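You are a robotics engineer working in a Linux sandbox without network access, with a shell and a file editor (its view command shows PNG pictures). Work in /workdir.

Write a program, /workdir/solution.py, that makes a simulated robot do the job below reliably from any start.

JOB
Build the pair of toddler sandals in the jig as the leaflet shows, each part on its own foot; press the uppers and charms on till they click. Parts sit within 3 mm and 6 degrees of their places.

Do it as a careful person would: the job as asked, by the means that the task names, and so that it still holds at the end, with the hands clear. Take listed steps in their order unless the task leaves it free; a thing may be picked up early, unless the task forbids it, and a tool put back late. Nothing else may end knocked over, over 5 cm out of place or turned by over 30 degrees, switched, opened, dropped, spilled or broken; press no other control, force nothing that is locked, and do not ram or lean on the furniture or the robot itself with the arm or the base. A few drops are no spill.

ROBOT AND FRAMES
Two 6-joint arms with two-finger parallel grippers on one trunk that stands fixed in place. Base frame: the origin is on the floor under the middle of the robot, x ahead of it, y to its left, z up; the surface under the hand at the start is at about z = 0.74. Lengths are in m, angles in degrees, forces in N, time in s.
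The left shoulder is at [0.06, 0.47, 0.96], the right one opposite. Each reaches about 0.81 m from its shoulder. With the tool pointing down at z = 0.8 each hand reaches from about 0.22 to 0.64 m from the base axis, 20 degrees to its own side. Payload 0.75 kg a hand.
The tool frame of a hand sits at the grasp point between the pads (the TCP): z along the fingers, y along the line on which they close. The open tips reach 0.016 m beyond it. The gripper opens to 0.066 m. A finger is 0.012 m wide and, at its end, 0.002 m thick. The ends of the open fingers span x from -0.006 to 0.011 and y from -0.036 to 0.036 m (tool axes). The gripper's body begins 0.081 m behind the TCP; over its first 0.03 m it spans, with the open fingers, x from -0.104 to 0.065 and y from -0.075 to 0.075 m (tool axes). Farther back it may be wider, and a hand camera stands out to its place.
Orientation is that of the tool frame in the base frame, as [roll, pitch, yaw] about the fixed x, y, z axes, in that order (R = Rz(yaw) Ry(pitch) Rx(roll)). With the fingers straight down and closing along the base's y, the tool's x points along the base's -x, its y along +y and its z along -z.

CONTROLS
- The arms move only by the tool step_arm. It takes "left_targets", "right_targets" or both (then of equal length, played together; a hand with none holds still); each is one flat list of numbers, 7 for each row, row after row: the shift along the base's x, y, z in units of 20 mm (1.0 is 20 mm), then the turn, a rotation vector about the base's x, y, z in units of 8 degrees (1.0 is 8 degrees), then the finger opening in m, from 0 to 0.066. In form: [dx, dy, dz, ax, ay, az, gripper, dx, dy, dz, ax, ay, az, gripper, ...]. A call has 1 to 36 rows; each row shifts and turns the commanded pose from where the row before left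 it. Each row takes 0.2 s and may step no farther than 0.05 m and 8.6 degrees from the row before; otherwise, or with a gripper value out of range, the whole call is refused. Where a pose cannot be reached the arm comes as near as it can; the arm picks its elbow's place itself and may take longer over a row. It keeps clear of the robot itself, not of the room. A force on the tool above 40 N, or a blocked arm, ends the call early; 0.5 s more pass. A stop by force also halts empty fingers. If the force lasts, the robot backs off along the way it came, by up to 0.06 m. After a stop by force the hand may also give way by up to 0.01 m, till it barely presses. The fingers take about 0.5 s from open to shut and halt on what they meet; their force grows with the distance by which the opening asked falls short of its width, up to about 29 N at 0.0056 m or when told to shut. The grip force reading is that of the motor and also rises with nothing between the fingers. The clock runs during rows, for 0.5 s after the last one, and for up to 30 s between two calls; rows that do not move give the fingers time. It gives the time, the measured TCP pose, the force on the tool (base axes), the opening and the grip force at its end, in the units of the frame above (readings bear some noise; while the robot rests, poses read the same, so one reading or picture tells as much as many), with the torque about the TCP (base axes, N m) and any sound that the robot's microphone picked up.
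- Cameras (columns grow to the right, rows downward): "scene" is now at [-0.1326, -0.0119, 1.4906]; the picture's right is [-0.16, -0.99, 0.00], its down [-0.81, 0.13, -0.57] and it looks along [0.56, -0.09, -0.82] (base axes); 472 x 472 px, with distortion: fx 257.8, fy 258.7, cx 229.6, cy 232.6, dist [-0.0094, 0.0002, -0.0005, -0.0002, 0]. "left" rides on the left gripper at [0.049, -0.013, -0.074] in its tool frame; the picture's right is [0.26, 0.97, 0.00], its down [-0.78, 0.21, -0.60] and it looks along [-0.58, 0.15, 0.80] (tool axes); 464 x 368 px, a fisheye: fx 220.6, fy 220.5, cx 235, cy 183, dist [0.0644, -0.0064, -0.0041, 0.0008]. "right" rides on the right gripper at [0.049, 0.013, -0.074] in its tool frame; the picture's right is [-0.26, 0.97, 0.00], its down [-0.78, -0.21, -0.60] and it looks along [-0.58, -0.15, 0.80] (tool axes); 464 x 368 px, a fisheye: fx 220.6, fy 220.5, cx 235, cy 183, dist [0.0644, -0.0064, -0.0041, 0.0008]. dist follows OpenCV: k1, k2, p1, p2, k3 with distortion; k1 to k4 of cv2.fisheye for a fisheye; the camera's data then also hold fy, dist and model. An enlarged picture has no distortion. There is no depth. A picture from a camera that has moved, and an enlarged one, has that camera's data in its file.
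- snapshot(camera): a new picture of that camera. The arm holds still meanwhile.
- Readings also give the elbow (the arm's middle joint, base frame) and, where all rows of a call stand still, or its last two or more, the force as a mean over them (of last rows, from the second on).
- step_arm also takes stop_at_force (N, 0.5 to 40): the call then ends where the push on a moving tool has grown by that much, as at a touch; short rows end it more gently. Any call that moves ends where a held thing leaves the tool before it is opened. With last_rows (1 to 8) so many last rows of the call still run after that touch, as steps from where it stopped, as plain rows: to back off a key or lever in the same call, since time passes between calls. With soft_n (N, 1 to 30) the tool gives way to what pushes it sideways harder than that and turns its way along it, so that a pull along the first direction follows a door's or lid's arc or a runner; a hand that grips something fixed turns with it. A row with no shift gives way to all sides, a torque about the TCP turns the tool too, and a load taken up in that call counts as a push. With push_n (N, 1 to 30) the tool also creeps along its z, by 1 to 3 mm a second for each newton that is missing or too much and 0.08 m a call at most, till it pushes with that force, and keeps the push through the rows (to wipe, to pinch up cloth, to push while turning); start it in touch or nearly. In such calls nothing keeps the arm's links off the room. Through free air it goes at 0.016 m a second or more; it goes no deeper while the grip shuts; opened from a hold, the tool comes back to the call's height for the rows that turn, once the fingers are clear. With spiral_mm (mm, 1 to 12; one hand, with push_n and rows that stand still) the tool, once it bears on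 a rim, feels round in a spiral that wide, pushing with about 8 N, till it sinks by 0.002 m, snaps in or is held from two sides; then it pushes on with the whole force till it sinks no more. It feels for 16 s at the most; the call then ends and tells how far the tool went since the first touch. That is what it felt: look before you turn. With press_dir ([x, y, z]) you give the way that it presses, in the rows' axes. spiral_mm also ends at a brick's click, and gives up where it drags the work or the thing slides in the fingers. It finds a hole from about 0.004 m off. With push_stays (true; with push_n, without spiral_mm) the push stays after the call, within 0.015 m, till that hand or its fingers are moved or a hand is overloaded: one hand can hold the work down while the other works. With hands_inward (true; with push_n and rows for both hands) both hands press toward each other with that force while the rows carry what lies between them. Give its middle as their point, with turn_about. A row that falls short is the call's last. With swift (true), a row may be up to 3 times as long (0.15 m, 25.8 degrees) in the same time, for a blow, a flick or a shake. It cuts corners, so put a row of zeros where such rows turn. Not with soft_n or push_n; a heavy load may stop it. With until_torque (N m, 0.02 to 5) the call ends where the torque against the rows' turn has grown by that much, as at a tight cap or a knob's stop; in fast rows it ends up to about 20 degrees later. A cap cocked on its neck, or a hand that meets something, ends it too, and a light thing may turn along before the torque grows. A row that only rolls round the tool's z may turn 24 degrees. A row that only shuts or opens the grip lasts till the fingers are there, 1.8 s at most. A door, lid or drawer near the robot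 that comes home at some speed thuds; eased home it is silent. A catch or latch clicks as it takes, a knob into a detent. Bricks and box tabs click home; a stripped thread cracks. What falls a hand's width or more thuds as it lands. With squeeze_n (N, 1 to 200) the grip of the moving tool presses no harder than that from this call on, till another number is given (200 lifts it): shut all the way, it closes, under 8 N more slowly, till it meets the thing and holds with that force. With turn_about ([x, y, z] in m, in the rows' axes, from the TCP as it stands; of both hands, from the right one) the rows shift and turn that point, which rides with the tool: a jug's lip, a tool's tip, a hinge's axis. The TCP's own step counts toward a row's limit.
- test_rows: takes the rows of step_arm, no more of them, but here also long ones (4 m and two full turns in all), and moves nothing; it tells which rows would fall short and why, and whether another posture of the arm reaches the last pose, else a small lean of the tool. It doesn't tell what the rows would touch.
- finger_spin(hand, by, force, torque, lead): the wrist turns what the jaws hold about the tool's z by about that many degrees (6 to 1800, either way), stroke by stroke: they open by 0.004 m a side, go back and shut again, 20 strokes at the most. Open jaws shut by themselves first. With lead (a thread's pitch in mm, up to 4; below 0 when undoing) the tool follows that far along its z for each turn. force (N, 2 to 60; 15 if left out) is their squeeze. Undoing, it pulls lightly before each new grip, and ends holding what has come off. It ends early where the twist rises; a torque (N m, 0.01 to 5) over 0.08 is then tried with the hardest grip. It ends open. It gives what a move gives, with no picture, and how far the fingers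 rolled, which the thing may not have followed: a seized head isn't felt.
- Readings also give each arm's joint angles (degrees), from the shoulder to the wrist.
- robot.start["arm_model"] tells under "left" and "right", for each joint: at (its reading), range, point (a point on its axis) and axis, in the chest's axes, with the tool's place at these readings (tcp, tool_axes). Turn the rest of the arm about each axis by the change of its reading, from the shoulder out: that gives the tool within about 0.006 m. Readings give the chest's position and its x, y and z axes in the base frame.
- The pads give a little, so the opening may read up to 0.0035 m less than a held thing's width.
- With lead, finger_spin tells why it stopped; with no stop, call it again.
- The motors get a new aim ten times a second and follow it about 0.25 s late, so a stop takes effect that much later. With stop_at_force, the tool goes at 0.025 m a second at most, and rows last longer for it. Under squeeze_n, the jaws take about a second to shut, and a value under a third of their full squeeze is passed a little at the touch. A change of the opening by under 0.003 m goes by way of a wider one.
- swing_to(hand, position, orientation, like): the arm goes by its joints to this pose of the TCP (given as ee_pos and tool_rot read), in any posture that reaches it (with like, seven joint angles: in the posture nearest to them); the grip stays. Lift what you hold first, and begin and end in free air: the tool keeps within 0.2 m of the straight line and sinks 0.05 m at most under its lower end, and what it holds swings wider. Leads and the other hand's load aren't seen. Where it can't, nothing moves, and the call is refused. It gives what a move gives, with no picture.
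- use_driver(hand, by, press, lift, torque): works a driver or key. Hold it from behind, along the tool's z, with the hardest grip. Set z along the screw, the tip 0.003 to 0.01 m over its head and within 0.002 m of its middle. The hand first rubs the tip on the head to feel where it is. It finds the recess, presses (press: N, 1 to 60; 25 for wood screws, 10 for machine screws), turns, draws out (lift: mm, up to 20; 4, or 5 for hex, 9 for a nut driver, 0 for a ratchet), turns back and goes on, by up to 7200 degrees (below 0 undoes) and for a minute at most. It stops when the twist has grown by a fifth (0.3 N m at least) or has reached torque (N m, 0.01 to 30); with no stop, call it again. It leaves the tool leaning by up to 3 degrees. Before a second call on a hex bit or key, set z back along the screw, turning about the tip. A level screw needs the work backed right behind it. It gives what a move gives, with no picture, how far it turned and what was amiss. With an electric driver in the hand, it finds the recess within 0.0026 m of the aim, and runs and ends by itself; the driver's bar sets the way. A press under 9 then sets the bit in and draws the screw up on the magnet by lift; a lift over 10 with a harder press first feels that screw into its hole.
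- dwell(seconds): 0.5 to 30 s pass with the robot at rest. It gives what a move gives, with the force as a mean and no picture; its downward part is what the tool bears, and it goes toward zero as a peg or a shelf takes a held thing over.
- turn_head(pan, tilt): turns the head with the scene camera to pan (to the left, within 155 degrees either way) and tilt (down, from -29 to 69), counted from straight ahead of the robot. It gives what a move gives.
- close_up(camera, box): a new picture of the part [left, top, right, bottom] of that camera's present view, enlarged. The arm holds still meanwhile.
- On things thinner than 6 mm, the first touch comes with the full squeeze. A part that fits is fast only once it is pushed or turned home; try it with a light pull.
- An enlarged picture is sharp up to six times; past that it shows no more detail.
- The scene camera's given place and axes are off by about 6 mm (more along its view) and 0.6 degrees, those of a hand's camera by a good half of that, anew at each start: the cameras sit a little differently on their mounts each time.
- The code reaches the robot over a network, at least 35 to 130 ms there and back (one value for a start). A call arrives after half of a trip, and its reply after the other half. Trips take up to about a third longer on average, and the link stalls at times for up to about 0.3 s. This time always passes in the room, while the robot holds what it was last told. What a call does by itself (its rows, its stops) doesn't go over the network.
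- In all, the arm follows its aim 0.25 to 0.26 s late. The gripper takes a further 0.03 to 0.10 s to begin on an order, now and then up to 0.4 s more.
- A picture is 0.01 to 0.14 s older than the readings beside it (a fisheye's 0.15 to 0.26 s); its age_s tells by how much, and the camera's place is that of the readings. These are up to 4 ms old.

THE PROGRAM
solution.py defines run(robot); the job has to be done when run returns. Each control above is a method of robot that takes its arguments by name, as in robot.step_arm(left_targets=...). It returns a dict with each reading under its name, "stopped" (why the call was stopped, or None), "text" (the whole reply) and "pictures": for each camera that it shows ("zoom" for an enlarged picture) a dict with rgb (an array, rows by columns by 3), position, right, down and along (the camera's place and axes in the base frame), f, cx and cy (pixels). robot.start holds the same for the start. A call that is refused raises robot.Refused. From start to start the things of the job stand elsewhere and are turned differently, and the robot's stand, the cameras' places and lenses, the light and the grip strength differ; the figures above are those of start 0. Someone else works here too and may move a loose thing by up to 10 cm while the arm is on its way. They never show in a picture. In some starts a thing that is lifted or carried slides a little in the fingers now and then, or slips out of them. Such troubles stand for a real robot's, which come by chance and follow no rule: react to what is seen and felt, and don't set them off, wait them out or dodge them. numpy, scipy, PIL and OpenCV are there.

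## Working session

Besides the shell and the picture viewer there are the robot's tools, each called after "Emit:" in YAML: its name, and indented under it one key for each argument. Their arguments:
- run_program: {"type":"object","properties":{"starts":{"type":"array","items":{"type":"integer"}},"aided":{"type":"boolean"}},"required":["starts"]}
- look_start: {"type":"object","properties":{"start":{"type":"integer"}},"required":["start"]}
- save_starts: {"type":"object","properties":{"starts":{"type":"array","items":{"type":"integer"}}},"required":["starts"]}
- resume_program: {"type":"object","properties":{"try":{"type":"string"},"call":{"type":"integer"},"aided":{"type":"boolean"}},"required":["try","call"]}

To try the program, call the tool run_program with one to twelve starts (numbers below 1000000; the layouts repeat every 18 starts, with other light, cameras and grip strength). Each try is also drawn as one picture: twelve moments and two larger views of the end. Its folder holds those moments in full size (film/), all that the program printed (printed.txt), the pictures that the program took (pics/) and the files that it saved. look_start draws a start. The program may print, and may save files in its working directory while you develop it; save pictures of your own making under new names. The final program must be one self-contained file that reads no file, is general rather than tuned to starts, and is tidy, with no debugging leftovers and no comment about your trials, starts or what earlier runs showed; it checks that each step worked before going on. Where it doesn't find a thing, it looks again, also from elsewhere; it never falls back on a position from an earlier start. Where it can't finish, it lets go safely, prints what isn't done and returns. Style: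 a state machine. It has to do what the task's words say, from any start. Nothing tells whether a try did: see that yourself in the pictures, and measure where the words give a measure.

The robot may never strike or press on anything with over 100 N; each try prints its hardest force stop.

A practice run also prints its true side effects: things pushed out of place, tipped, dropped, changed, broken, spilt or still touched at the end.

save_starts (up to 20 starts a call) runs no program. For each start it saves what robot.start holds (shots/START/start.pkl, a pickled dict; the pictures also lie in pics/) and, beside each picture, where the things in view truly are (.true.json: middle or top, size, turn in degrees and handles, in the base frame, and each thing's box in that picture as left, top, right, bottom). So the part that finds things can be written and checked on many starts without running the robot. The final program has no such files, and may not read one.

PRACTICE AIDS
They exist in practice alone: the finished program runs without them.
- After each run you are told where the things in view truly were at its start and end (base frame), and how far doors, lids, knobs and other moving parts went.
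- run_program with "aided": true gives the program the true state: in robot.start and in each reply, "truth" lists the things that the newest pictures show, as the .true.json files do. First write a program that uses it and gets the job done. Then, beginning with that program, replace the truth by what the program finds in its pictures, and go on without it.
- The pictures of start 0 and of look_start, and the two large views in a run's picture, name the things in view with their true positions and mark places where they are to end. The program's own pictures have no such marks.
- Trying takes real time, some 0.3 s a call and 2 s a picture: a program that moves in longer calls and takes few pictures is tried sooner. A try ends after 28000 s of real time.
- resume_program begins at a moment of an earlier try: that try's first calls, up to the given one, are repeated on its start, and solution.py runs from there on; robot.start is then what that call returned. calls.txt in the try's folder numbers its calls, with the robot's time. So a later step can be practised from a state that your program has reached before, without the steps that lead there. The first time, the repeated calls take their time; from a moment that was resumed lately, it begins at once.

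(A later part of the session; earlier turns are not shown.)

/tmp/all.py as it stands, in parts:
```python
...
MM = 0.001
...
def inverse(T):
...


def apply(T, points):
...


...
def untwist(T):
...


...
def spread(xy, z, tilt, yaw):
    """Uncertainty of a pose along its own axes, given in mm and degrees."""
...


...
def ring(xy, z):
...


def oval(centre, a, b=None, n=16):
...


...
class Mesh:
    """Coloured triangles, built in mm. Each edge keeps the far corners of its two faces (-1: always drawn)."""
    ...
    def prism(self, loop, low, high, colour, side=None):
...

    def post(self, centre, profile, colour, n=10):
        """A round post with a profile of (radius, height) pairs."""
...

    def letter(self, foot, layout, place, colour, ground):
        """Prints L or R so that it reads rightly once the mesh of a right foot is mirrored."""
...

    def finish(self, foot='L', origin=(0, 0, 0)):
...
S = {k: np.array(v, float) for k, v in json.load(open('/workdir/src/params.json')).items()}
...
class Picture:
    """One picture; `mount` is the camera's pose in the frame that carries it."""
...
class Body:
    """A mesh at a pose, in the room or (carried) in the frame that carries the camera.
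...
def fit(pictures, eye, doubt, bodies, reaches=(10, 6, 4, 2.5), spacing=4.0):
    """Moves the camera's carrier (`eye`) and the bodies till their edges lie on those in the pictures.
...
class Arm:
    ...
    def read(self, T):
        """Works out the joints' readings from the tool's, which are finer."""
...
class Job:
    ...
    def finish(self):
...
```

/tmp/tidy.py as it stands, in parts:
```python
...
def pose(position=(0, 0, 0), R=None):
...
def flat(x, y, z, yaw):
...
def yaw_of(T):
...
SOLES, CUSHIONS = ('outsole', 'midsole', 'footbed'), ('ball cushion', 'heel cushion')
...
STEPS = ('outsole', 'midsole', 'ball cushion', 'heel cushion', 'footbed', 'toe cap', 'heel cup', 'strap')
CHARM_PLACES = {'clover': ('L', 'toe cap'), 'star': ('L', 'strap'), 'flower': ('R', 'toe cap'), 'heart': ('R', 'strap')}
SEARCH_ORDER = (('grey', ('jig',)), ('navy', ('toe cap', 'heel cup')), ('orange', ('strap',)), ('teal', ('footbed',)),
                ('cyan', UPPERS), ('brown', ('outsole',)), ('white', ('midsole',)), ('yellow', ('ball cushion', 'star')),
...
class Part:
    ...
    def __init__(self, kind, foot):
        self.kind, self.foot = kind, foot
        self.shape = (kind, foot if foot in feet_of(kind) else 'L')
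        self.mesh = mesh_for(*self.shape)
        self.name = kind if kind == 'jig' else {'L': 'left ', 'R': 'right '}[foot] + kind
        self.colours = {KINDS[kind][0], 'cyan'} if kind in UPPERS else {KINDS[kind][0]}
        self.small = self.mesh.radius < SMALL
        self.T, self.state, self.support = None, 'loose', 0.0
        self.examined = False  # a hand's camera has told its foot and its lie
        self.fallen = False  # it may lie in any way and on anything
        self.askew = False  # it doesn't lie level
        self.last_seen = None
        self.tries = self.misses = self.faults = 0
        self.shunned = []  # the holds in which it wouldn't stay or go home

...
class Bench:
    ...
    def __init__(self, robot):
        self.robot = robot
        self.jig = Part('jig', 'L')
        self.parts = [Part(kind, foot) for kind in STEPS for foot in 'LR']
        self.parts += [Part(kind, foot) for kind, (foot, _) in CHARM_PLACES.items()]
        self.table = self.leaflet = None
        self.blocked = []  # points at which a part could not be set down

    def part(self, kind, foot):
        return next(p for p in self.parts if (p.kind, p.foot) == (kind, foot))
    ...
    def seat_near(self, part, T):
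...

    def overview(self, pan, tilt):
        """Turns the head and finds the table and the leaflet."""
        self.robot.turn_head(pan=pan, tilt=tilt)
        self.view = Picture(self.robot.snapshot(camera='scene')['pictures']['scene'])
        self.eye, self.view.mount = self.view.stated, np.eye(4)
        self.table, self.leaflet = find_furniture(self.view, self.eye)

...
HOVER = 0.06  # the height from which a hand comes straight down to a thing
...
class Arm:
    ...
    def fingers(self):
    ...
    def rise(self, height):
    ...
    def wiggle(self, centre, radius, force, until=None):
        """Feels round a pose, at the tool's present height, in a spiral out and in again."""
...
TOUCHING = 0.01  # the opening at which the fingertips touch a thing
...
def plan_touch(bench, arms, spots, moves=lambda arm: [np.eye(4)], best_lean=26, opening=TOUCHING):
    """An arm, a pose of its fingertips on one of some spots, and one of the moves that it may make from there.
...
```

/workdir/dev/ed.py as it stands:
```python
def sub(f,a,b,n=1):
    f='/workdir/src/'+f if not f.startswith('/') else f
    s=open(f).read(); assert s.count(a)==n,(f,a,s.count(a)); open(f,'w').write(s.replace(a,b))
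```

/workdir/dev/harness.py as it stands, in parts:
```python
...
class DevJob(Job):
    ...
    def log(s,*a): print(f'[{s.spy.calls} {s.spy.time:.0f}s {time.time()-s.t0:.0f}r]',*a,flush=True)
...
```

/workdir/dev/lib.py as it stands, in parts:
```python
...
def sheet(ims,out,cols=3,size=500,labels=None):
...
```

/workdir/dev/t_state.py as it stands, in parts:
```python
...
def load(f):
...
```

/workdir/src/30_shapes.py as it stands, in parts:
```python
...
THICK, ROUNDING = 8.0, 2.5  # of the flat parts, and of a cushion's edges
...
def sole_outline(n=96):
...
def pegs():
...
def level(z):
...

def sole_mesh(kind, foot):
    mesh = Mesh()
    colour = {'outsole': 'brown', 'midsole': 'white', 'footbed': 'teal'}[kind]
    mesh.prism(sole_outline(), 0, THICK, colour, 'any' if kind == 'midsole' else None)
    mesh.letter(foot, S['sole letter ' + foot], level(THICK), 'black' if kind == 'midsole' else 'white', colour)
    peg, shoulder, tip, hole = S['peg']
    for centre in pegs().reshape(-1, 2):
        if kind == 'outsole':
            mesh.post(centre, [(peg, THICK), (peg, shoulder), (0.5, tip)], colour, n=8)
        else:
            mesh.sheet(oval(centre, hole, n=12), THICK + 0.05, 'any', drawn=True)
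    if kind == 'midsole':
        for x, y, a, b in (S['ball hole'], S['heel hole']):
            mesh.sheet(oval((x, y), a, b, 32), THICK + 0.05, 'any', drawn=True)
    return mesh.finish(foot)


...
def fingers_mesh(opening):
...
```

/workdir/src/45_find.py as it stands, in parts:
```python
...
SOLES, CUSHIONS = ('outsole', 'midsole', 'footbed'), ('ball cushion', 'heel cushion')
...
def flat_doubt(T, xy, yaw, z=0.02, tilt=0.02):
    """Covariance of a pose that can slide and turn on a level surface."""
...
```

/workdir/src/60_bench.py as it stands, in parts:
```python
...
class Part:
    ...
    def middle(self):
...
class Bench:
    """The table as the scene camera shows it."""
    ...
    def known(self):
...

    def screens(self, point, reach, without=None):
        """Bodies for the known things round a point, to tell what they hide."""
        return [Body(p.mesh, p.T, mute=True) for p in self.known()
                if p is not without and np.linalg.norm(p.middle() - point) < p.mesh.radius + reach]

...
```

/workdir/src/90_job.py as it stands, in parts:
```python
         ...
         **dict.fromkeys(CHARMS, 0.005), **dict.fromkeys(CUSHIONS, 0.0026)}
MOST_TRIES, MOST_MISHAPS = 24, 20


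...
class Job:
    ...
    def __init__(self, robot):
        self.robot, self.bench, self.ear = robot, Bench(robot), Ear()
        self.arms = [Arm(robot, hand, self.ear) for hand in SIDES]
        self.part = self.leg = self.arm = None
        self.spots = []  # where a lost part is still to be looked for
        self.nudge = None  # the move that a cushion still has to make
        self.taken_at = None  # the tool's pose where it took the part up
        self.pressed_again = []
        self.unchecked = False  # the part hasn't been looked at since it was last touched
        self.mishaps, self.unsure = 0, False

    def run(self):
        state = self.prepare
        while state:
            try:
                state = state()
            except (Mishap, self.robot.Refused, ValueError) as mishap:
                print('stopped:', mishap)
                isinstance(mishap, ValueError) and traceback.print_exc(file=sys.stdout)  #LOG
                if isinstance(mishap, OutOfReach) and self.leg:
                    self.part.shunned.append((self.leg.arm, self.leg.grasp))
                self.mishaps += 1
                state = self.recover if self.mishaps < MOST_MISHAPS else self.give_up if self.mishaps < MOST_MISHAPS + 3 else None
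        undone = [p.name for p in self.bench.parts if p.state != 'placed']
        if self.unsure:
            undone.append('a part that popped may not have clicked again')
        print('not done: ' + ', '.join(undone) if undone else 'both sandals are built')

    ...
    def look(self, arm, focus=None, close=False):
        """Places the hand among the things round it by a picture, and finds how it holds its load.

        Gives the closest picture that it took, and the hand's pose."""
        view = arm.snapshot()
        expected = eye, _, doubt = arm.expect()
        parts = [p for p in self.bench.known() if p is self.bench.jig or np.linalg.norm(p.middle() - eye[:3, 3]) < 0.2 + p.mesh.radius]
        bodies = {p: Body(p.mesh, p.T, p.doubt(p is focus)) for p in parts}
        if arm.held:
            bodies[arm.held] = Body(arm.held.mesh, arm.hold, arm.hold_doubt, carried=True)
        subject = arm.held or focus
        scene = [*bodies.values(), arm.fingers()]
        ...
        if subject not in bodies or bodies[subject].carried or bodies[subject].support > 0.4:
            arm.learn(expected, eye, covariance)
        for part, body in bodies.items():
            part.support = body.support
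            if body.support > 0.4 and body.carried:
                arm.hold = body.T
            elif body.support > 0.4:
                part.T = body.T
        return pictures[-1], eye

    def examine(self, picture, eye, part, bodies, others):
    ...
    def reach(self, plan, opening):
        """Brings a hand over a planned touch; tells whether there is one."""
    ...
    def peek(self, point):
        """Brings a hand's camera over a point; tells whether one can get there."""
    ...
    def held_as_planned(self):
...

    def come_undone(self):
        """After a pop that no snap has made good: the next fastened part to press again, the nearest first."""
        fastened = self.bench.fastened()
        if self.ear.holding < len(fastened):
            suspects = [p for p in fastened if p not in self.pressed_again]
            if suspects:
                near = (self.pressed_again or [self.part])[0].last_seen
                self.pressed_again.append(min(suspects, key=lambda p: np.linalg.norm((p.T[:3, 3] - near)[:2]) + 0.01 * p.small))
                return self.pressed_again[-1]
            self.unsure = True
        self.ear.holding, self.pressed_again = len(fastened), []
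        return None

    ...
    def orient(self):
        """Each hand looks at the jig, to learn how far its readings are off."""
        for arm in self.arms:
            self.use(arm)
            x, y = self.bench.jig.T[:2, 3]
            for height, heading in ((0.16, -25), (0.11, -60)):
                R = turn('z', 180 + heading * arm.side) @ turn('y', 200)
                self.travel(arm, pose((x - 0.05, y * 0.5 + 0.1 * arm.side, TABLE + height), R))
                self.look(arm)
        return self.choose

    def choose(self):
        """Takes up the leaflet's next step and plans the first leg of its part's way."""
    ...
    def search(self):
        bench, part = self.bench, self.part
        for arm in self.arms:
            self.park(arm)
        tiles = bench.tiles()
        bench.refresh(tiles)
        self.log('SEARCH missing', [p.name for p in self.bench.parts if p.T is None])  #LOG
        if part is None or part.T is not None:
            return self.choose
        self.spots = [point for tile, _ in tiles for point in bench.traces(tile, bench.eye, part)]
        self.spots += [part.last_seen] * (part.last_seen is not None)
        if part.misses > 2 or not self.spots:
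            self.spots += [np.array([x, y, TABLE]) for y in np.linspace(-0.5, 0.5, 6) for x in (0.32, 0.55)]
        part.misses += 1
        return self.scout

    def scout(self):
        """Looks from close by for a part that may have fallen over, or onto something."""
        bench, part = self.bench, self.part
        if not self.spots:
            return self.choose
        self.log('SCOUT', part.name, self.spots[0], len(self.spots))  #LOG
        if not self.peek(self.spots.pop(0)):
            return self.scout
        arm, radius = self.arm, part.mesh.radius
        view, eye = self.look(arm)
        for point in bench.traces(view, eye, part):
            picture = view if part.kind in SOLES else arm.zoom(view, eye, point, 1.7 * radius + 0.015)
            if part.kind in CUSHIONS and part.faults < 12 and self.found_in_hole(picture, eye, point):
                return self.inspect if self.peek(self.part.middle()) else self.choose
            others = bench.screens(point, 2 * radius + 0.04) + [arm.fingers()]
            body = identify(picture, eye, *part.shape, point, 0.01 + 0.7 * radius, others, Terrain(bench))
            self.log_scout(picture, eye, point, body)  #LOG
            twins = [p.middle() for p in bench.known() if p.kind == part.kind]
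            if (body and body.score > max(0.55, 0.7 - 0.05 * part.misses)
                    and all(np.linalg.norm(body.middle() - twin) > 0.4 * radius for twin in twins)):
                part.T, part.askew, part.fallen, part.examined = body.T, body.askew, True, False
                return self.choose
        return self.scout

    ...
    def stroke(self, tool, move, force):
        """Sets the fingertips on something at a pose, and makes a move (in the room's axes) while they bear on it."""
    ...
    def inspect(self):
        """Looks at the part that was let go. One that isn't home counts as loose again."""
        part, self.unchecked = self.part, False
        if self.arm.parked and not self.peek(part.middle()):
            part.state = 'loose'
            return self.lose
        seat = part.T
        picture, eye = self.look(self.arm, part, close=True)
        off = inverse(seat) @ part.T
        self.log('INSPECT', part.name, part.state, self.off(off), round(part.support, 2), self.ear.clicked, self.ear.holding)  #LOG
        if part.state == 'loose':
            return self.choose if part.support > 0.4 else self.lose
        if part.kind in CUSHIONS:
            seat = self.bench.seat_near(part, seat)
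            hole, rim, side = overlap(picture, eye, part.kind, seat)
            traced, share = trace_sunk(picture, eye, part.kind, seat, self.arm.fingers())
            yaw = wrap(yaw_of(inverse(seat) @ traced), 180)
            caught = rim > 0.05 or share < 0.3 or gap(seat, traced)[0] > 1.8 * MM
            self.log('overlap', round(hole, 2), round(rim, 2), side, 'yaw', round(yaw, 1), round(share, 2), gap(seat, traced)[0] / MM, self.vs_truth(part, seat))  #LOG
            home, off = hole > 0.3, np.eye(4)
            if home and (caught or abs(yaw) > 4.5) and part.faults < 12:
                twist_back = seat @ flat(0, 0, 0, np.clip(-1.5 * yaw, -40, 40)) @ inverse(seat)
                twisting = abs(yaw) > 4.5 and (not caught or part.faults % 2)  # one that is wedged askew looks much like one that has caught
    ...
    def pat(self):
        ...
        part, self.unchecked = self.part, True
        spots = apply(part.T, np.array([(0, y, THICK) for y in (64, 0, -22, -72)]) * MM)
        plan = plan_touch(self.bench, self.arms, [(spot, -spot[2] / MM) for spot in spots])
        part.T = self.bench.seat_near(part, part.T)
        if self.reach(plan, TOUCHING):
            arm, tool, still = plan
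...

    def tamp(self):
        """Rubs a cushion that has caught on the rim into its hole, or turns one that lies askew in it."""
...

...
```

View /tmp/a.png

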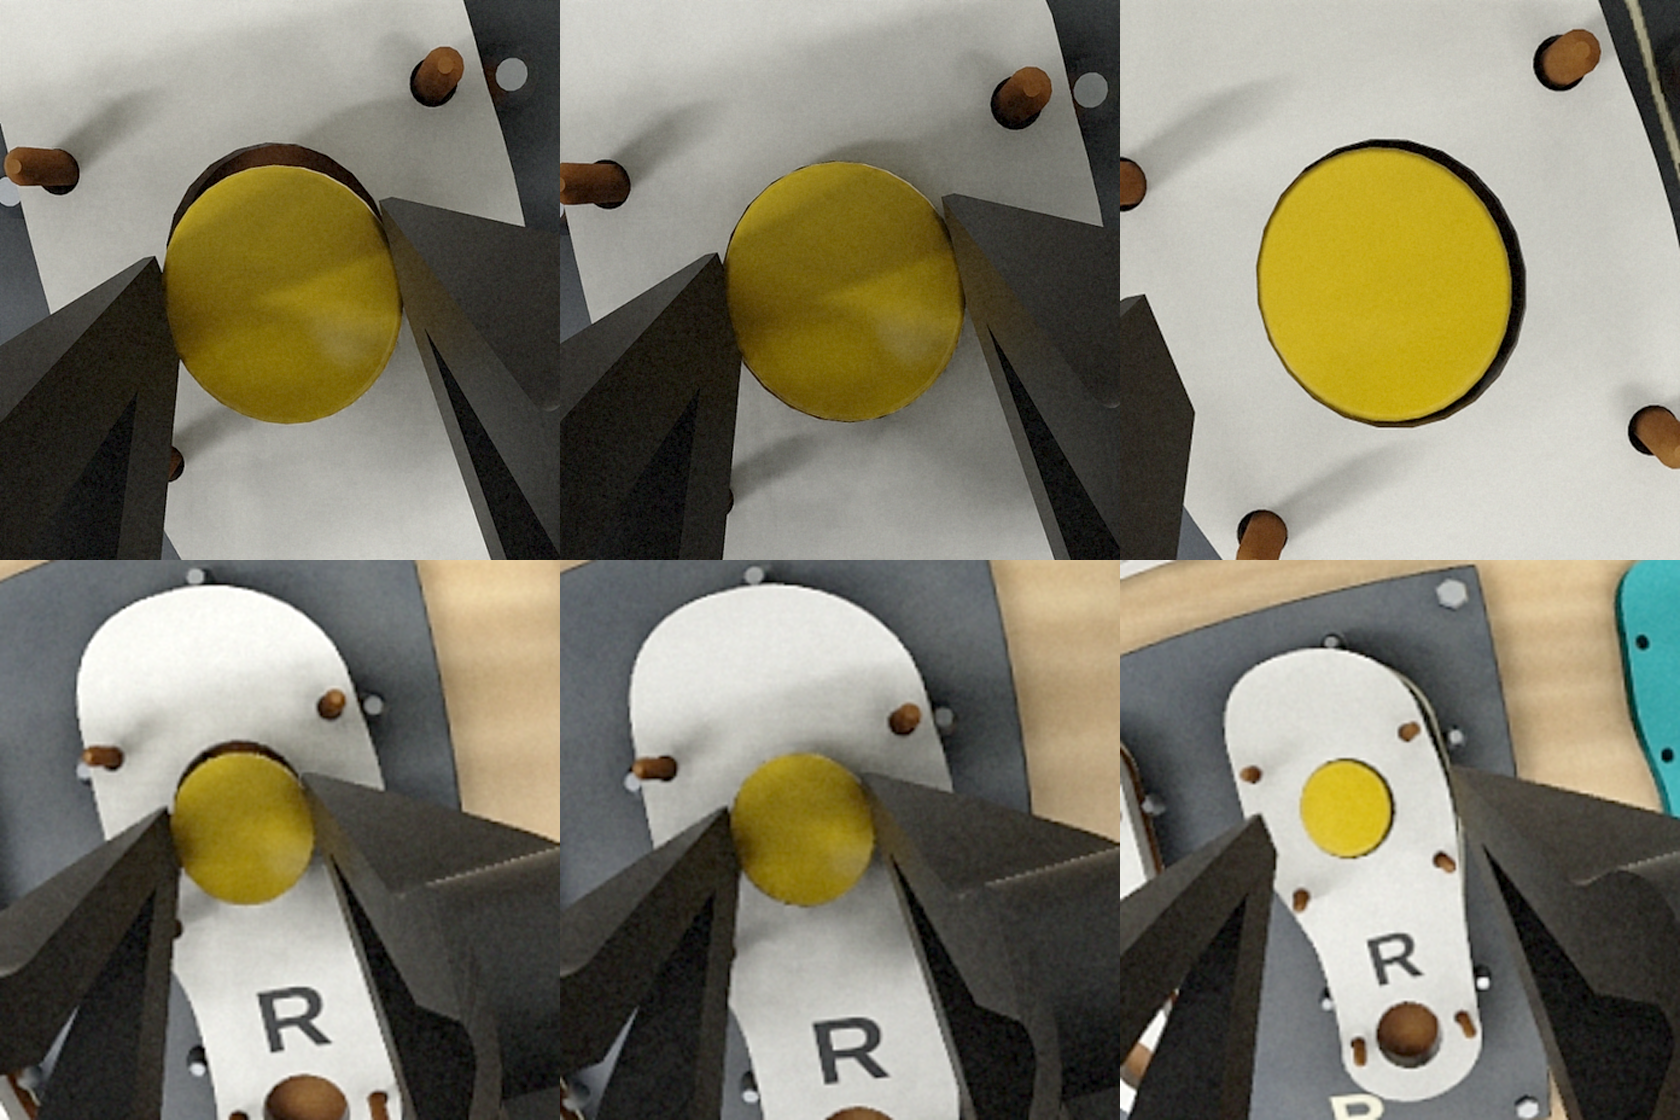

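```bash
cd /workdir && cat dev/lib.py | head -40; sed -n 110,180p src/30_shapes.py; grep -n "def flat_doubt" -A8 src/45_find.py; ls -d runs/03[0-2]*/looks runs/02[6-9]*/looks | head -40; ls runs/033_start111/replay/looks | wc -l
```

```text
import glob, json, pickle, sys, time
def _src(upto):
    txt=''.join(open(f).read() for f in sorted(glob.glob('/workdir/src/[0-9]*.py')) if int(f.split('/')[-1][:2])<=upto)
    return txt.replace('#PARAMS',"S = {k: np.array(v, float) for k, v in json.load(open('/workdir/src/params.json')).items()}")
exec(compile(_src(99),'/tmp/all.py','exec')); open('/tmp/all.py','w').write(_src(99))
exec(open('/workdir/dev/data.py').read())
np.set_printoptions(precision=2,suppress=True,linewidth=200)
def overlay(pic,eye,bodies,scale=2,spacing=3,crop=None,found=True):
    im=cv2.resize(pic.raw,None,fx=scale,fy=scale,interpolation=cv2.INTER_CUBIC)
    e=Edges(pic,eye,bodies,spacing)
    if len(e.owner):
        e.locate(eye,bodies); e.search(2.5); m=e.misses()
        for p,w,d in zip(e.pixel,e.weight,m):
            c=(0,255,0) if (w>0.15 and abs(d)<1.2) else (255,0,255)
            cv2.circle(im,tuple(int(round(v*8)) for v in (p+0.5)*scale-0.5),6,c,-1,cv2.LINE_AA,3)
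        if crop:
            sel=e.pixel if crop is True else e.pixel[e.owner==crop-1]
            c=(sel.min(0)+sel.max(0))/2; h=np.ptp(sel,axis=0).max()/2+10
            a=np.maximum((c-h)*scale,0).astype(int); b=((c+h)*scale).astype(int); im=im[a[1]:b[1],a[0]:b[0]]
    return im
def sheet(ims,out,cols=3,size=500,labels=None):
    rows=(len(ims)+cols-1)//cols; hh=min(size,max(int(size*im.shape[0]/im.shape[1]) for im in ims)); W=np.zeros((rows*hh,cols*size,3),np.uint8)
    for k,im in enumerate(ims):
        s=min(size/im.shape[1],hh/im.shape[0]); im=cv2.resize(im,None,fx=s,fy=s,interpolation=cv2.INTER_AREA if s<1 else cv2.INTER_CUBIC)[:hh,:size].copy()
        if labels: cv2.putText(im,str(labels[k]),(3,14),0,0.45,(255,0,0),1,cv2.LINE_AA)
        W[(k//cols)*hh:(k//cols)*hh+im.shape[0],(k%cols)*size:(k%cols)*size+im.shape[1]]=im
    cv2.imwrite(out,W[...,::-1])
TNAME={'outsole':'outsole','midsole':'midsole','footbed':'footbed','toe cap':'toe cap','instep strap':'strap','heel cup':'heel cup'}
_M={}
def mesh_of(kind,foot='L',fresh=False):
    if fresh or (kind,foot) not in _M: _M[kind,foot]=build(kind,foot)
    return _M[kind,foot]
def kind_of(name):
    if name.endswith('cushion'): return name,'L'
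    if name.endswith('charm'): return name.split()[0],'L'
    return TNAME[name.split(' ',1)[1]],name[0].upper()
def true_pose(t):
    k=kind_of(t['name']); m=mesh_of(*k)
    T=flat(t['centre'][0],t['centre'][1],0.74,t['yaw'])
    return k,T@pose((-m.middle[0],-m.middle[1],0))
        mesh.letter(foot, layout, on_top, 'white', colour)
    return mesh.finish(foot, (x, y, 0))


def heel_cup_mesh(foot):
    """An upright wall round the heel."""
    table = np.reshape(S['heel cup'], (-1, 3))
    path = CubicSpline(np.arange(len(table)), table)(np.linspace(0, len(table) - 1, 2 * len(table) - 1))
    tangent = np.gradient(path[:, :2], axis=0)
    out = tangent[:, ::-1] * (1, -1) / np.linalg.norm(tangent, axis=1, keepdims=True)
    wall, trim, lean = S['heel cup shell']
    xy, top = path[:, :2], path[:, 2]
    high = xy + out * (lean * top / 40)[:, None]
    rings = [ring(xy, 0), ring(high, top - trim), ring(high, top), ring(high - wall * out, top), ring(xy - wall * out, 0)]
    mesh = Mesh()
    mesh.skin(rings, ['navy', 'cyan', 'cyan', 'cyan'], closed=False)
    mesh.sheet(np.r_[xy, (xy - wall * out)[::-1]], 0, 'cyan')
    add_sockets(mesh, 2, 'navy')
    back = np.abs(xy[:, 0]) < 19

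    def on_back(xz, lift):
        return np.c_[xz[:, 0], np.interp(xz[:, 0], xy[back, 0], xy[back, 1]) - lean * xz[:, 1] / 40 - 0.2 - lift, xz[:, 1]]

    mesh.letter(foot, S['heel cup letter ' + foot], on_back, 'white', 'navy')
    return mesh.finish(foot, (*pegs()[2].mean(0), 0))


def jig_mesh():
    """The jig's plate with its printed outlines."""
    mesh = Mesh()
    half_x, half_y, thick, foot_x, foot_y, line = S['jig']
    plate = np.array([(-half_x, -half_y), (half_x, -half_y), (half_x, half_y), (-half_x, half_y)])
    mesh.prism(plate, -thick, 0, 'grey')
    outline = sole_outline()
    width = S['jig line'][0]
    for side in (1, -1):
        bands = [(outline + d * normals(outline) + (-foot_x, foot_y)) * (side, 1) for d in (line - width, line + width)]
        mesh.skin([ring(band, 0.05) for band in bands], 'white')
    for centre in S['jig pins'].reshape(-1, 2):
        mesh.post(centre, S['jig pin'].reshape(-1, 2), 'any', n=8)
    left, right = S['jig letters'].reshape(2, -1)
    mesh.letter('L', left, level(0), 'white', 'grey')
    mesh.letter('R', right, lambda xy, lift: ring(xy * (-1, 1), lift), 'white', 'grey')
    return mesh.finish(origin=(0, 0, -thick))


@lru_cache(maxsize=None)
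def mesh_for(kind, foot):
    if kind == 'jig':
        return jig_mesh()
    if kind in ('outsole', 'midsole', 'footbed'):
        return sole_mesh(kind, foot)
    if kind in ('toe cap', 'strap'):
        return arched_mesh(kind, foot)
    if kind == 'heel cup':
        return heel_cup_mesh(foot)
    return charm_mesh(kind) if kind in CHARMS else cushion_mesh(kind)


def finger_sections(opening):
    """Cross-sections of both fingers in the tool's axes, from the tip back."""
    z, back, front, inner, outer = np.reshape(S['finger'], (-1, 5)).T
    corners = np.array([(back, inner, z), (front, inner, z), (front, outer, z), (back, outer, z)]).transpose(2, 0, 1)
    return [(corners + (0, opening / MM / 2, 0)) * (1, side, 1) for side in (1, -1)]


def fingers_mesh(opening):
    mesh = Mesh()
    for sections in finger_sections(opening):
        mesh.skin(np.r_[[np.tile(sections[0].mean(0), (4, 1)) + 0.01 * (sections[0] - sections[0].mean(0))], sections], 'black')
    return mesh.finish()
180:def flat_doubt(T, xy, yaw, z=0.02, tilt=0.02):
181-    """Covariance of a pose that can slide and turn on a level surface."""
182-    R = block_diag(T[:3, :3].T, T[:3, :3].T)
183-    return R @ np.diag(spread(xy, z, tilt, yaw) ** 2) @ R.T
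184-
185-
186-def blobs(mask, least):
187-    """The innermost pixel of each patch of a mask that has at least so many pixels, largest first."""
188-    _, labels, stats, _ = cv2.connectedComponentsWithStats(mask.astype(np.uint8))
runs/026_start0/looks
runs/026_start1/looks
runs/026_start16/looks
runs/026_start17/looks
runs/027_start18/looks
runs/027_start21/looks
runs/027_start24/looks
runs/027_start34/looks
runs/028_start36/looks
runs/028_start37/looks
runs/028_start39/looks
runs/028_start42/looks
runs/029_start10/looks
runs/029_start12/looks
runs/029_start37/looks
runs/029_start39/looks
runs/030_start30/looks
runs/030_start33/looks
runs/030_start35/looks
runs/030_start52/looks
runs/031_start19/looks
runs/031_start29/looks
runs/031_start51/looks
runs/031_start53/looks
runs/032_start19/looks
runs/032_start20/looks
runs/032_start22/looks
runs/032_start27/looks
126
```

```bash
cd /workdir && cp -r src dev/src_bak12 && sed -n 1,60p src/45_find.py && python3 - <<'E'
exec(open('/workdir/dev/ed.py').read())
sub('30_shapes.py','''def sole_mesh(kind, foot):
    mesh = Mesh()
    colour = {'outsole': 'brown', 'midsole': 'white', 'footbed': 'teal'}[kind]
    mesh.prism(sole_outline(), 0, THICK, colour, 'any' if kind == 'midsole' else None)
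    mesh.letter(foot, S['sole letter ' + foot], level(THICK), 'black' if kind == 'midsole' else 'white', colour)
    peg, shoulder, tip, hole = S['peg']
    for centre in pegs().reshape(-1, 2):
        if kind == 'outsole':
            mesh.post(centre, [(peg, THICK), (peg, shoulder), (0.5, tip)], colour, n=8)
        else:
            mesh.sheet(oval(centre, hole, n=12), THICK + 0.05, 'any', drawn=True)
    if kind == 'midsole':
        for x, y, a, b in (S['ball hole'], S['heel hole']):
            mesh.sheet(oval((x, y), a, b, 32), THICK + 0.05, 'any', drawn=True)
    return mesh.finish(foot)
''','''@lru_cache(maxsize=None)
def soles_mesh(kinds, foot):
    """One sole, or several on one another."""
    mesh = Mesh()
    peg, shoulder, tip, hole = S['peg']
    for layer, kind in enumerate(kinds):
        colour, top = {'outsole': 'brown', 'midsole': 'white', 'footbed': 'teal'}[kind], THICK * (layer + 1)
        mesh.prism(sole_outline(), top - THICK, top, colour, 'any' if kind == 'midsole' else None)
        mesh.letter(foot, S['sole letter ' + foot], level(top), 'black' if kind == 'midsole' else 'white', colour)
        for centre in pegs().reshape(-1, 2):
            if kind == 'outsole':
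                mesh.post(centre, [(peg, THICK), (peg, shoulder), (0.5, tip)], colour, n=8)
            else:
                mesh.sheet(oval(centre, hole, n=12), top + 0.05, 'any', drawn=True)
        for x, y, a, b in (S['ball hole'], S['heel hole']) if kind == 'midsole' else ():
            mesh.sheet(oval((x, y), a, b, 32), top + 0.05, 'any', drawn=True)
    return mesh.finish(foot)
''')
sub('30_shapes.py',"return sole_mesh(kind, foot)","return soles_mesh((kind,), foot)")
sub('60_bench.py','''    def screens(self, point, reach, without=None):''','''    def sandal(self, foot):
        """What is built of one sandal, from the outsole up."""
        return [p for p in self.parts if p.foot == foot and p.state == 'placed']

    def find_sandal(self, picture, eye, fingers, foot):
        """Fits the soles of a sandal as one body to a picture, which also shows the jig."""
        soles = [p for p in self.sandal(foot) if p.kind in SOLES]
        mesh, seat = soles_mesh(tuple(p.kind for p in soles), foot), self.seat(soles[0])
        others = [Body(p.mesh, p.T, mute=p is not self.jig) for p in self.known()
                  if p not in soles and np.linalg.norm(p.middle() - seat[:3, 3]) < 0.2]
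        bodies = [Body(mesh, T, flat_doubt(T, 5, 4, 3, 2)) for T in (seat, soles[0].T)]
        for body in bodies:
            fit([picture], eye, spread(1, 1, 0.3, 0.3), [body, fingers, *others], (16, 10, 6, 4, 2.5))
        return max(bodies, key=lambda body: body.support)

    def screens(self, point, reach, without=None):''')
E
cat > dev/t_sandal.py <<'E'
import sys
exec(open('/workdir/dev/lib.py').read()); cv2.setNumThreads(1)
def pic_of(d):
    p=Picture.__new__(Picture); p.__dict__.update(d,_maps={}); p.rgb=(p.raw*(p.gain/255)).astype(np.float32); return p
for run in sys.argv[1:]:
  for f in sorted(glob.glob(f'/workdir/runs/{run}/looks/*.pkl')):
    D=pickle.load(open(f,'rb'))
    if not D['focus'] or D['held']: continue
    b=Bench(None)
    for kind,foot,shape,state,T0,T,doubt in D['parts']:
        p=b.jig if kind=='jig' else b.part(kind,foot); p.T,p.state=T,state
    part=b.part(*D['focus'])
    if part.state!='placed' or part.kind=='outsole': continue
    t=time.time(); body=b.find_sandal(pic_of(D['pics'][0]),D['eye'],Body(fingers_mesh(D['width']),np.eye(4),carried=True,mute=True),part.foot)
    off=inverse(b.seat(b.part('outsole',part.foot)))@body.T; v=ring(sole_outline(24),0)*MM*((1,1,1) if part.foot=='L' else (-1,1,1)); sh=apply(off,v)-v; d=untwist(off)
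    print(run[-8:],f[-7:-4],D['calls'],part.name.ljust(20),f'sup {body.support:.2f}/{body.seen} aside {np.linalg.norm(sh[:,:2],axis=1).max()/MM:.1f} proud {sh[:,2].max()/MM:.1f}',np.r_[d[:3]/MM,np.degrees(d[3:])],f'{time.time()-t:.1f}s',flush=True)
E
python3 dev/t_sandal.py 033_start111/replay 032_start19 032_start20 > /tmp/s1.txt & python3 dev/t_sandal.py 032_start22 032_start27 031_start29 > /tmp/s2.txt; wait; cat /tmp/s1.txt /tmp/s2.txt
```

```text
# ---------------------------------------------------------------- finding things

TABLE = 0.74
# the colour of each kind of thing, and the turn after which it looks the same again
KINDS = {'jig': ('grey', 360), 'toe cap': ('navy', 360), 'heel cup': ('navy', 360), 'strap': ('orange', 360),
         'footbed': ('teal', 360), 'outsole': ('brown', 360), 'midsole': ('white', 360),
         'ball cushion': ('yellow', 180), 'heel cushion': ('purple', 180),
         'clover': ('green', 90), 'star': ('yellow', 72), 'flower': ('pink', 60), 'heart': ('red', 360)}
SOLES, CUSHIONS = ('outsole', 'midsole', 'footbed'), ('ball cushion', 'heel cushion')
UPPERS = ('toe cap', 'heel cup', 'strap')
CLICKING = UPPERS + tuple(CHARMS)
SMALL = 0.02  # the radius below which a part needs an enlarged picture


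def feet_of(kind):
    return 'LR' if kind in SOLES + UPPERS else 'L'


def stencil(picture, eye, mesh, T, shrink):
    """The mesh's colours as a shrunk picture would show them (-1: uncovered), and the patch's top left pixel."""
    points, colours = mesh.cloud(mesh.radius / 45)
    points = apply(inverse(eye @ picture.mount) @ T, points)
    order = np.argsort(-np.einsum('ij,ij->i', points, points))
    pixels = np.round((picture.project(points[order]) + 0.5) / shrink - 0.5).astype(int)
    corner = pixels.min(0) - 4
    x, y = (pixels - corner).T
    patch = np.full((y.max() + 5, x.max() + 5), -1, np.int8)
    patch[y, x] = colours[order]
    return patch, corner


def outline_mask(picture, eye, bodies, grow):
    """The pixels that some bodies cover, grown by a few."""
    mask = np.zeros(picture.size[::-1], np.uint8)
    for body in bodies:
        points = apply(body.in_camera(picture, eye), body.mesh.vertices)
        pixels = np.round(picture.project(points)).astype(np.int32)
        for face in body.mesh.faces[picture.shows(pixels, -300)[body.mesh.faces].all(1) & (points[body.mesh.faces, 2] > 0.005).all(1)]:
            cv2.fillConvexPoly(mask, pixels[face], 1)
    return cv2.dilate(mask, np.ones((2 * grow + 1,) * 2, np.uint8)) > 0


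def lying(mesh, xy, R, floor=TABLE):
    """The pose of a mesh that rests on a level floor, turned by R, with its middle above xy."""
    middle = R @ mesh.middle
    return pose((xy[0] - middle[0], xy[1] - middle[1], floor - (mesh.vertices @ R[2]).min()), R)


def rough_matches(picture, eye, kind, mesh, poses, span):
    """Slides each pose of a mesh by up to `span` to where its colours match best; gives (score, pose), best first."""
    spot = apply(poses[0], mesh.middle)
    sharpness = picture.sharpness(eye, spot)
    shrink = max(1.0, sharpness * mesh.radius / 32)
    reach = int(sharpness * span / shrink) + 1
    pad = 200
    maps = {c: np.pad(cv2.resize(np.float32(picture.colour_map(c)), None, fx=1 / shrink, fy=1 / shrink, interpolation=cv2.INTER_AREA), pad)
            for c in np.unique(mesh.colours) if c}
    main = COLOUR[KINDS[kind][0]]
1/replay 021 273 left midsole         sup 0.98/261 aside 1.6 proud 1.6 [ 0.46 -1.54  1.36 -0.21 -0.06  0.04] 2.2s
1/replay 032 345 right midsole        sup 0.99/277 aside 2.0 proud 1.5 [ 0.61 -1.04  1.22 -0.17  0.33  0.72] 4.4s
1/replay 038 379 left ball cushion    sup 0.95/211 aside 2.6 proud 1.2 [ 0.96 -1.5   0.57 -0.29  0.69 -0.7 ] 11.2s
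1/replay 049 443 right ball cushion   sup 0.98/243 aside 8.2 proud 7.7 [-3.07  1.26  4.3   0.44  5.36  3.69] 3.1s
1/replay 051 456 right ball cushion   sup 0.94/186 aside 6.4 proud 5.0 [-1.81  0.46  3.43 -0.06  2.77  3.3 ] 3.0s
1/replay 057 490 left heel cushion    sup 0.99/231 aside 2.7 proud 2.0 [ 1.16 -1.73  1.43 -0.27 -0.66 -0.52] 3.4s
1/replay 071 575 right heel cushion   sup 0.94/86 aside 11.2 proud 3.2 [-3.21  2.59  2.73 -0.04  0.81  5.62] 3.1s
1/replay 073 590 right heel cushion   sup 0.97/209 aside 10.8 proud 7.1 [-3.28  1.38  3.67  1.34  3.42  5.46] 2.7s
1/replay 078 622 left footbed         sup 0.99/190 aside 2.3 proud 1.7 [ 0.21 -1.97  1.04  0.44 -0.21 -0.39] 3.6s
1/replay 083 657 right footbed        sup 0.97/206 aside 10.7 proud 7.2 [-2.24  0.94  4.5   0.51  3.73  6.12] 5.2s
1/replay 084 669 right footbed        sup 0.96/182 aside 10.0 proud 5.3 [-1.92  1.21  3.37  0.67  2.08  5.82] 3.9s
1/replay 089 701 right footbed        sup 0.99/211 aside 11.7 proud 7.2 [-2.88  1.04  4.26  0.49  4.26  6.39] 13.1s
1/replay 090 712 right footbed        sup 0.94/171 aside 10.3 proud 4.9 [-1.85  0.84  3.43  0.5   1.66  6.15] 6.5s
1/replay 097 773 right footbed        sup 0.99/212 aside 10.2 proud 6.8 [-1.98  0.87  4.36  0.46  3.46  5.94] 4.8s
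1/replay 098 784 right footbed        sup 0.97/187 aside 9.1 proud 5.0 [-1.79  0.74  3.66 -0.12  2.4   5.3 ] 3.4s
1/replay 103 809 left toe cap         sup 0.96/150 aside 2.5 proud 2.5 [ 0.87 -0.87  1.63  0.59 -0.16 -0.99] 4.7s
_start29 022 144 left midsole         sup 0.99/260 aside 1.5 proud 1.7 [-1.22 -0.57  1.23  0.22  0.44  0.14] 3.3s
_start29 033 203 right midsole        sup 0.99/276 aside 1.5 proud 1.5 [ 0.98 -0.44  1.32  0.13 -0.11  0.32] 11.9s
_start29 040 241 left ball cushion    sup 0.97/208 aside 1.1 proud 1.3 [-0.88  0.03  0.94 -0.21  0.27 -0.17] 3.3s
_start29 045 274 right ball cushion   sup 0.99/218 aside 0.6 proud 1.9 [-0.23  0.45  1.06  0.37  0.83 -0.09] 2.9s
_start29 055 325 left heel cushion    sup 0.97/227 aside 0.8 proud 1.5 [-0.51 -0.54  1.34 -0.03 -0.38  0.02] 3.1s
_start29 062 359 right heel cushion   sup 0.97/225 aside 1.1 proud 1.8 [ 0.47 -1.02  1.61  0.11 -0.19 -0.01] 3.3s
_start29 068 403 left footbed         sup 0.98/194 aside 1.0 proud 1.4 [-0.64 -0.61  1.26  0.13  0.04 -0.13] 4.1s
_start29 073 433 right footbed        sup 0.98/208 aside 2.0 proud 1.5 [ 0.83 -1.2   1.35  0.09 -0.18  0.55] 4.1s
_start29 082 476 left toe cap         sup 0.96/136 aside 1.8 proud 2.5 [-1.36 -0.19  1.64  0.64  0.28  0.32] 5.4s
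_start29 091 520 right toe cap        sup 0.96/180 aside 2.2 proud 2.4 [ 1.78 -0.7   1.42  0.59 -0.77 -0.26] 4.8s
_start29 100 568 left heel cup        sup 1.00/78 aside 2.1 proud 1.8 [-0.95 -1.44  1.61 -0.12 -0.16 -0.38] 16.6s
_start29 109 611 right heel cup       sup 0.98/96 aside 3.2 proud 2.2 [ 1.55 -2.38  1.66 -0.39  0.29 -0.32] 4.5s
_start29 114 635 left strap           sup 1.00/50 aside 1.3 proud 2.1 [-0.97 -0.53  1.71  0.25 -0.25 -0.12] 5.3s
_start29 119 659 right strap          sup 1.00/62 aside 2.3 proud 1.6 [ 1.15 -1.44  1.47  0.06 -0.13 -0.42] 5.3s
_start29 129 709 left clover          sup 1.00/30 aside 1.1 proud 1.4 [-0.75 -0.12  1.17 -0.19  0.   -0.26] 1.4s
_start29 134 737 left star            sup 1.00/37 aside 0.8 proud 1.7 [-0.54 -0.43  1.48  0.15 -0.13 -0.12] 1.2s
_start29 135 739 left strap           sup 1.00/46 aside 1.1 proud 1.7 [-0.43 -0.49  1.58  0.03 -0.08 -0.41] 1.3s
_start29 136 741 left strap           sup 0.90/59 aside 0.9 proud 1.7 [-0.4  -0.41  1.46  0.12 -0.18 -0.25] 1.7s
_start29 137 750 left strap           sup 1.00/49 aside 1.1 proud 1.7 [-0.4  -0.47  1.55 -0.13 -0.09 -0.43] 1.4s
_start29 142 780 right flower         sup 0.95/37 aside 2.4 proud 1.8 [ 0.99 -1.37  1.47 -0.22 -0.01 -0.63] 1.3s
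_start29 147 810 right heart          sup 0.98/44 aside 2.2 proud 0.8 [ 1.03 -1.56  0.75 -0.03 -0.11 -0.3 ] 1.2s
```

```bash
cd /workdir && python3 - <<'E'
exec(open('/workdir/dev/ed.py').read())
s=open('src/60_bench.py').read()
a=s.index("    def sandal(self, foot):"); b=s.index("    def screens(self, point")
s=s[:a]+s[b:]
open('src/60_bench.py','w').write(s)
sub('60_bench.py','''    def overview(self, pan, tilt):''','''    def follow_sandal(self, picture, eye, hand, foot):
        """Tells whether a sandal rides on the jig's pins or has come down from them, and then notes where its parts are."""
        outsole, *rest = sandal = [p for p in self.parts if p.foot == foot and p.state == 'placed']
        soles, seat = [p for p in sandal if p.kind in SOLES], self.seat(outsole)
        others = [Body(p.mesh, p.T, mute=p is not self.jig) for p in self.known()
                  if p not in soles and np.linalg.norm(p.middle() - seat[:3, 3]) < 0.15]
        mesh = soles_mesh(tuple(p.kind for p in soles), foot)
        for T in [seat] + [outsole.T] * self.riding[foot]:
            body = Body(mesh, T, flat_doubt(T, 5, 4, 3, 2))
            fit([picture], eye, spread(1, 1, 0.3, 0.3), [body, *hand, *others], (16, 10, 6, 4, 2.5), spacing=5)
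            off = inverse(seat) @ body.T
            shift = apply(off, mesh.vertices) - mesh.vertices
            riding = np.linalg.norm(shift[:, :2], axis=1).max() > 0.005
            print('      sandal', foot, round(body.support, 2), body.seen, 'aside', round(np.linalg.norm(shift[:, :2], axis=1).max() / MM, 1), 'proud', round(shift[:, 2].max() / MM, 1), 'yaw', round(yaw_of(off), 1))  #LOG
            if body.support > 0.85 and shift[:, 2].max() < 0.011 and (riding or self.riding[foot]):
                self.riding[foot], outsole.T = bool(riding), body.T if riding else seat @ flat(*off[:2, 3], 0, yaw_of(off))
                for part in rest:
                    part.T = self.seat_near(part, part.T)
                return True
        return False

    def overview(self, pan, tilt):''')
sub('60_bench.py','''        self.blocked = []  # points at which a part could not be set down
''','''        self.blocked = []  # points at which a part could not be set down
        self.riding = dict.fromkeys('LR', False)  # the sandal has been pushed up onto the jig's pins
''')
sub('90_job.py','''        Gives the closest picture that it took, and the hand's pose."""''','''        Gives the pictures that it took, the closest last, and the hand's pose."""''')
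sub('90_job.py',"        return pictures[-1], eye\n","        return pictures, eye\n")
sub('90_job.py',"        view, eye = self.look(arm)\n        for point in bench.traces","        (view,), eye = self.look(arm)\n        for point in bench.traces")
sub('90_job.py','''        picture, eye = self.look(self.arm, part, close=True)
''','''        (view, picture), eye = self.look(self.arm, part, close=True)
''')
sub('90_job.py','''            return self.choose if part.support > 0.4 else self.lose
        if part.kind in CUSHIONS:
''','''            return self.choose if part.support > 0.4 else self.lose
        if self.reseats < MOST_RESEATS and self.sandal_moved(view, eye):
            return self.reseat if self.bench.riding[part.foot] else self.inspect
        if part.kind in CUSHIONS:
''')
sub('90_job.py','''    def come_undone(self):''','''    def sandal_moved(self, view, eye):
        """Tells whether the present part's sandal is found riding on the jig's pins, or back between them."""
        arm = self.arm
        hand = [arm.fingers()] + ([Body(arm.held.mesh, arm.hold, carried=True, mute=True)] if arm.held else [])
        return self.part.kind != 'outsole' and self.bench.follow_sandal(view, eye, hand, self.part.foot)

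    def come_undone(self):''')
sub('90_job.py','''        self.look(arm)
        if not self.held_as_planned():
            return self.replan
        return self.align''','''        pictures, eye = self.look(arm)
        if self.leg.failures:
            self.sandal_moved(pictures[0], eye)
        if not self.held_as_planned():
            return self.replan
        return self.align''')
sub('90_job.py','''        spots = apply(part.T, np.array([(0, y, THICK) for y in (64, 0, -22, -72)]) * MM)
        plan = plan_touch(self.bench, self.arms, [(spot, -spot[2] / MM) for spot in spots])
''','''        plan = plan_touch(self.bench, self.arms, [(spot, -spot[2] / MM) for spot in apply(part.T, SOLE_SPOTS)])
''')
sub('90_job.py','''    def tamp(self):''','''    def reseat(self):
        """Draws a sandal that rides on the jig's pins back between them, by the end that is farthest off."""
        bench, part, self.unchecked = self.bench, self.part, True
        self.reseats += 1
        outsole = bench.part('outsole', part.foot)
        top = [p for p in bench.parts if p.foot == part.foot and p.state == 'placed' and p.kind in SOLES][-1]
        spots = apply(top.T, SOLE_SPOTS)
        pulls = (apply(bench.seat(outsole) @ inverse(outsole.T), spots) - spots) * (1, 1, 0)
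        for spot, pull in sorted(zip(spots, pulls), key=lambda option: -np.linalg.norm(option[1])):
            plan = plan_touch(bench, self.arms, [(spot, 0)], lambda arm: [pose(pull * (1 + 0.002 / np.linalg.norm(pull)))])
            self.log('RESEAT', spot, pull / MM, plan and plan[0].hand)  #LOG
            if self.reach(plan, TOUCHING):
                arm, tool, move = plan
                self.stroke(tool, move, 7)
                arm.wiggle(move @ tool, 2.5 * MM, 7)
                arm.rise(HOVER)
                self.peek(part.middle())
                break
        return self.inspect

    def tamp(self):''')
sub('90_job.py','''MOST_TRIES, MOST_MISHAPS = 24, 20
''','''SOLE_SPOTS = np.array([(0, y, THICK) for y in (64, 0, -22, -72)]) * MM  # where fingertips may bear on a sole
MOST_TRIES, MOST_MISHAPS, MOST_RESEATS = 24, 20, 8
''')
sub('90_job.py',"        self.mishaps, self.unsure = 0, False\n","        self.mishaps, self.reseats, self.unsure = 0, 0, False\n")
sub('90_job.py','''        if self.unsure:
''','''        undone += [f'the {FEET[foot]} sandal is not down in the jig' for foot in FEET if self.bench.riding[foot]]
        if self.unsure:
''')
sub('60_bench.py',"else {'L': 'left ', 'R': 'right '}[foot] + kind","else f'{FEET[foot]} {kind}'")
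sub('60_bench.py',"SEARCH_ORDER = (","FEET = {'L': 'left', 'R': 'right'}\nSEARCH_ORDER = (")
sub('60_bench.py',"dict.fromkeys('LR', False)","dict.fromkeys(FEET, False)")
sub('60_bench.py',"for kind in STEPS for foot in 'LR']","for kind in STEPS for foot in FEET]")
sub('90_job.py','''        if part is None or part.T is not None:
            return self.choose
''','''        if part is None or part.T is not None and not (part.fallen and part.misses % 2):
            return self.choose
        part.T = None  # from afar a part that lies on another may seem to lie on the table
''')
E
grep -n "self.look(" src/90_job.py; python3 dev/tidy.py; SKIP="146" timeout 200 python3 dev/replay.py 033_start111 508 523 728 842 867 912 935 960 > /tmp/r111b.txt 2>&1; grep  "sandal\|RESEAT\|INSPECT\|END\|Error" /tmp/r111b.txt | cut -c1-250
```

```text
282:                self.look(arm)
349:        (view,), eye = self.look(arm)
382:        self.look(arm, part)
408:        self.look(arm, part)
418:        self.look(arm, part)
453:        pictures, eye = self.look(arm)
505:        self.look(arm, close=True)
553:        self.look(arm)
599:        (view, picture), eye = self.look(self.arm, part, close=True)
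680:            self.look(arm)
unused ['_']
unused local search {'pixels'}
lines 2763 longest 153 over 130: 25 prints 2
[93 0s 16r] INSPECT left outsole placed [-0.4  -1.43 -0.7   0.23  0.09 -0.16] 0.98 False 0
[124 0s 20r] INSPECT right outsole placed [ 0.48 -1.12 -0.29  0.23 -0.36  0.11] 0.98 False 0
[273 0s 28r] INSPECT left midsole placed [ 1.61 -0.52  1.39 -0.17  0.53  0.26] 0.97 False 0
      sandal L 0.98 212 aside 1.6 proud 1.6 yaw -0.0
[298 0s 31r] INSPECT right midsole loose [ 1.92  0.13  0.   -0.   -0.   -0.42] 0.99 False 0
[345 0s 38r] INSPECT right midsole placed [-0.09 -0.48  1.15 -0.25  0.1   0.51] 0.98 False 0
      sandal R 1.0 223 aside 2.0 proud 1.3 yaw 0.7
[379 0s 48r] INSPECT left ball cushion placed [0. 0. 0. 0. 0. 0.] 0.21 False 0
      sandal L 0.96 171 aside 2.7 proud 1.2 yaw -0.7
[409 0s 52r] INSPECT right ball cushion loose [-0.62 -0.34  0.    0.    0.   -0.91] 0.98 False 0
[443 0s 62r] INSPECT right ball cushion placed [ 4.79 -1.54  3.07 -0.36 -1.33  0.9 ] 0.93 False 0
      sandal R 0.95 188 aside 8.0 proud 7.2 yaw 3.7
[443 0s 62r] RESEAT [ 0.57 -0.1   0.77] [-0.95 -5.79 -0.  ] right
END wanted right True, next is /workdir/runs/033_start111/pics/455_right.png
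```

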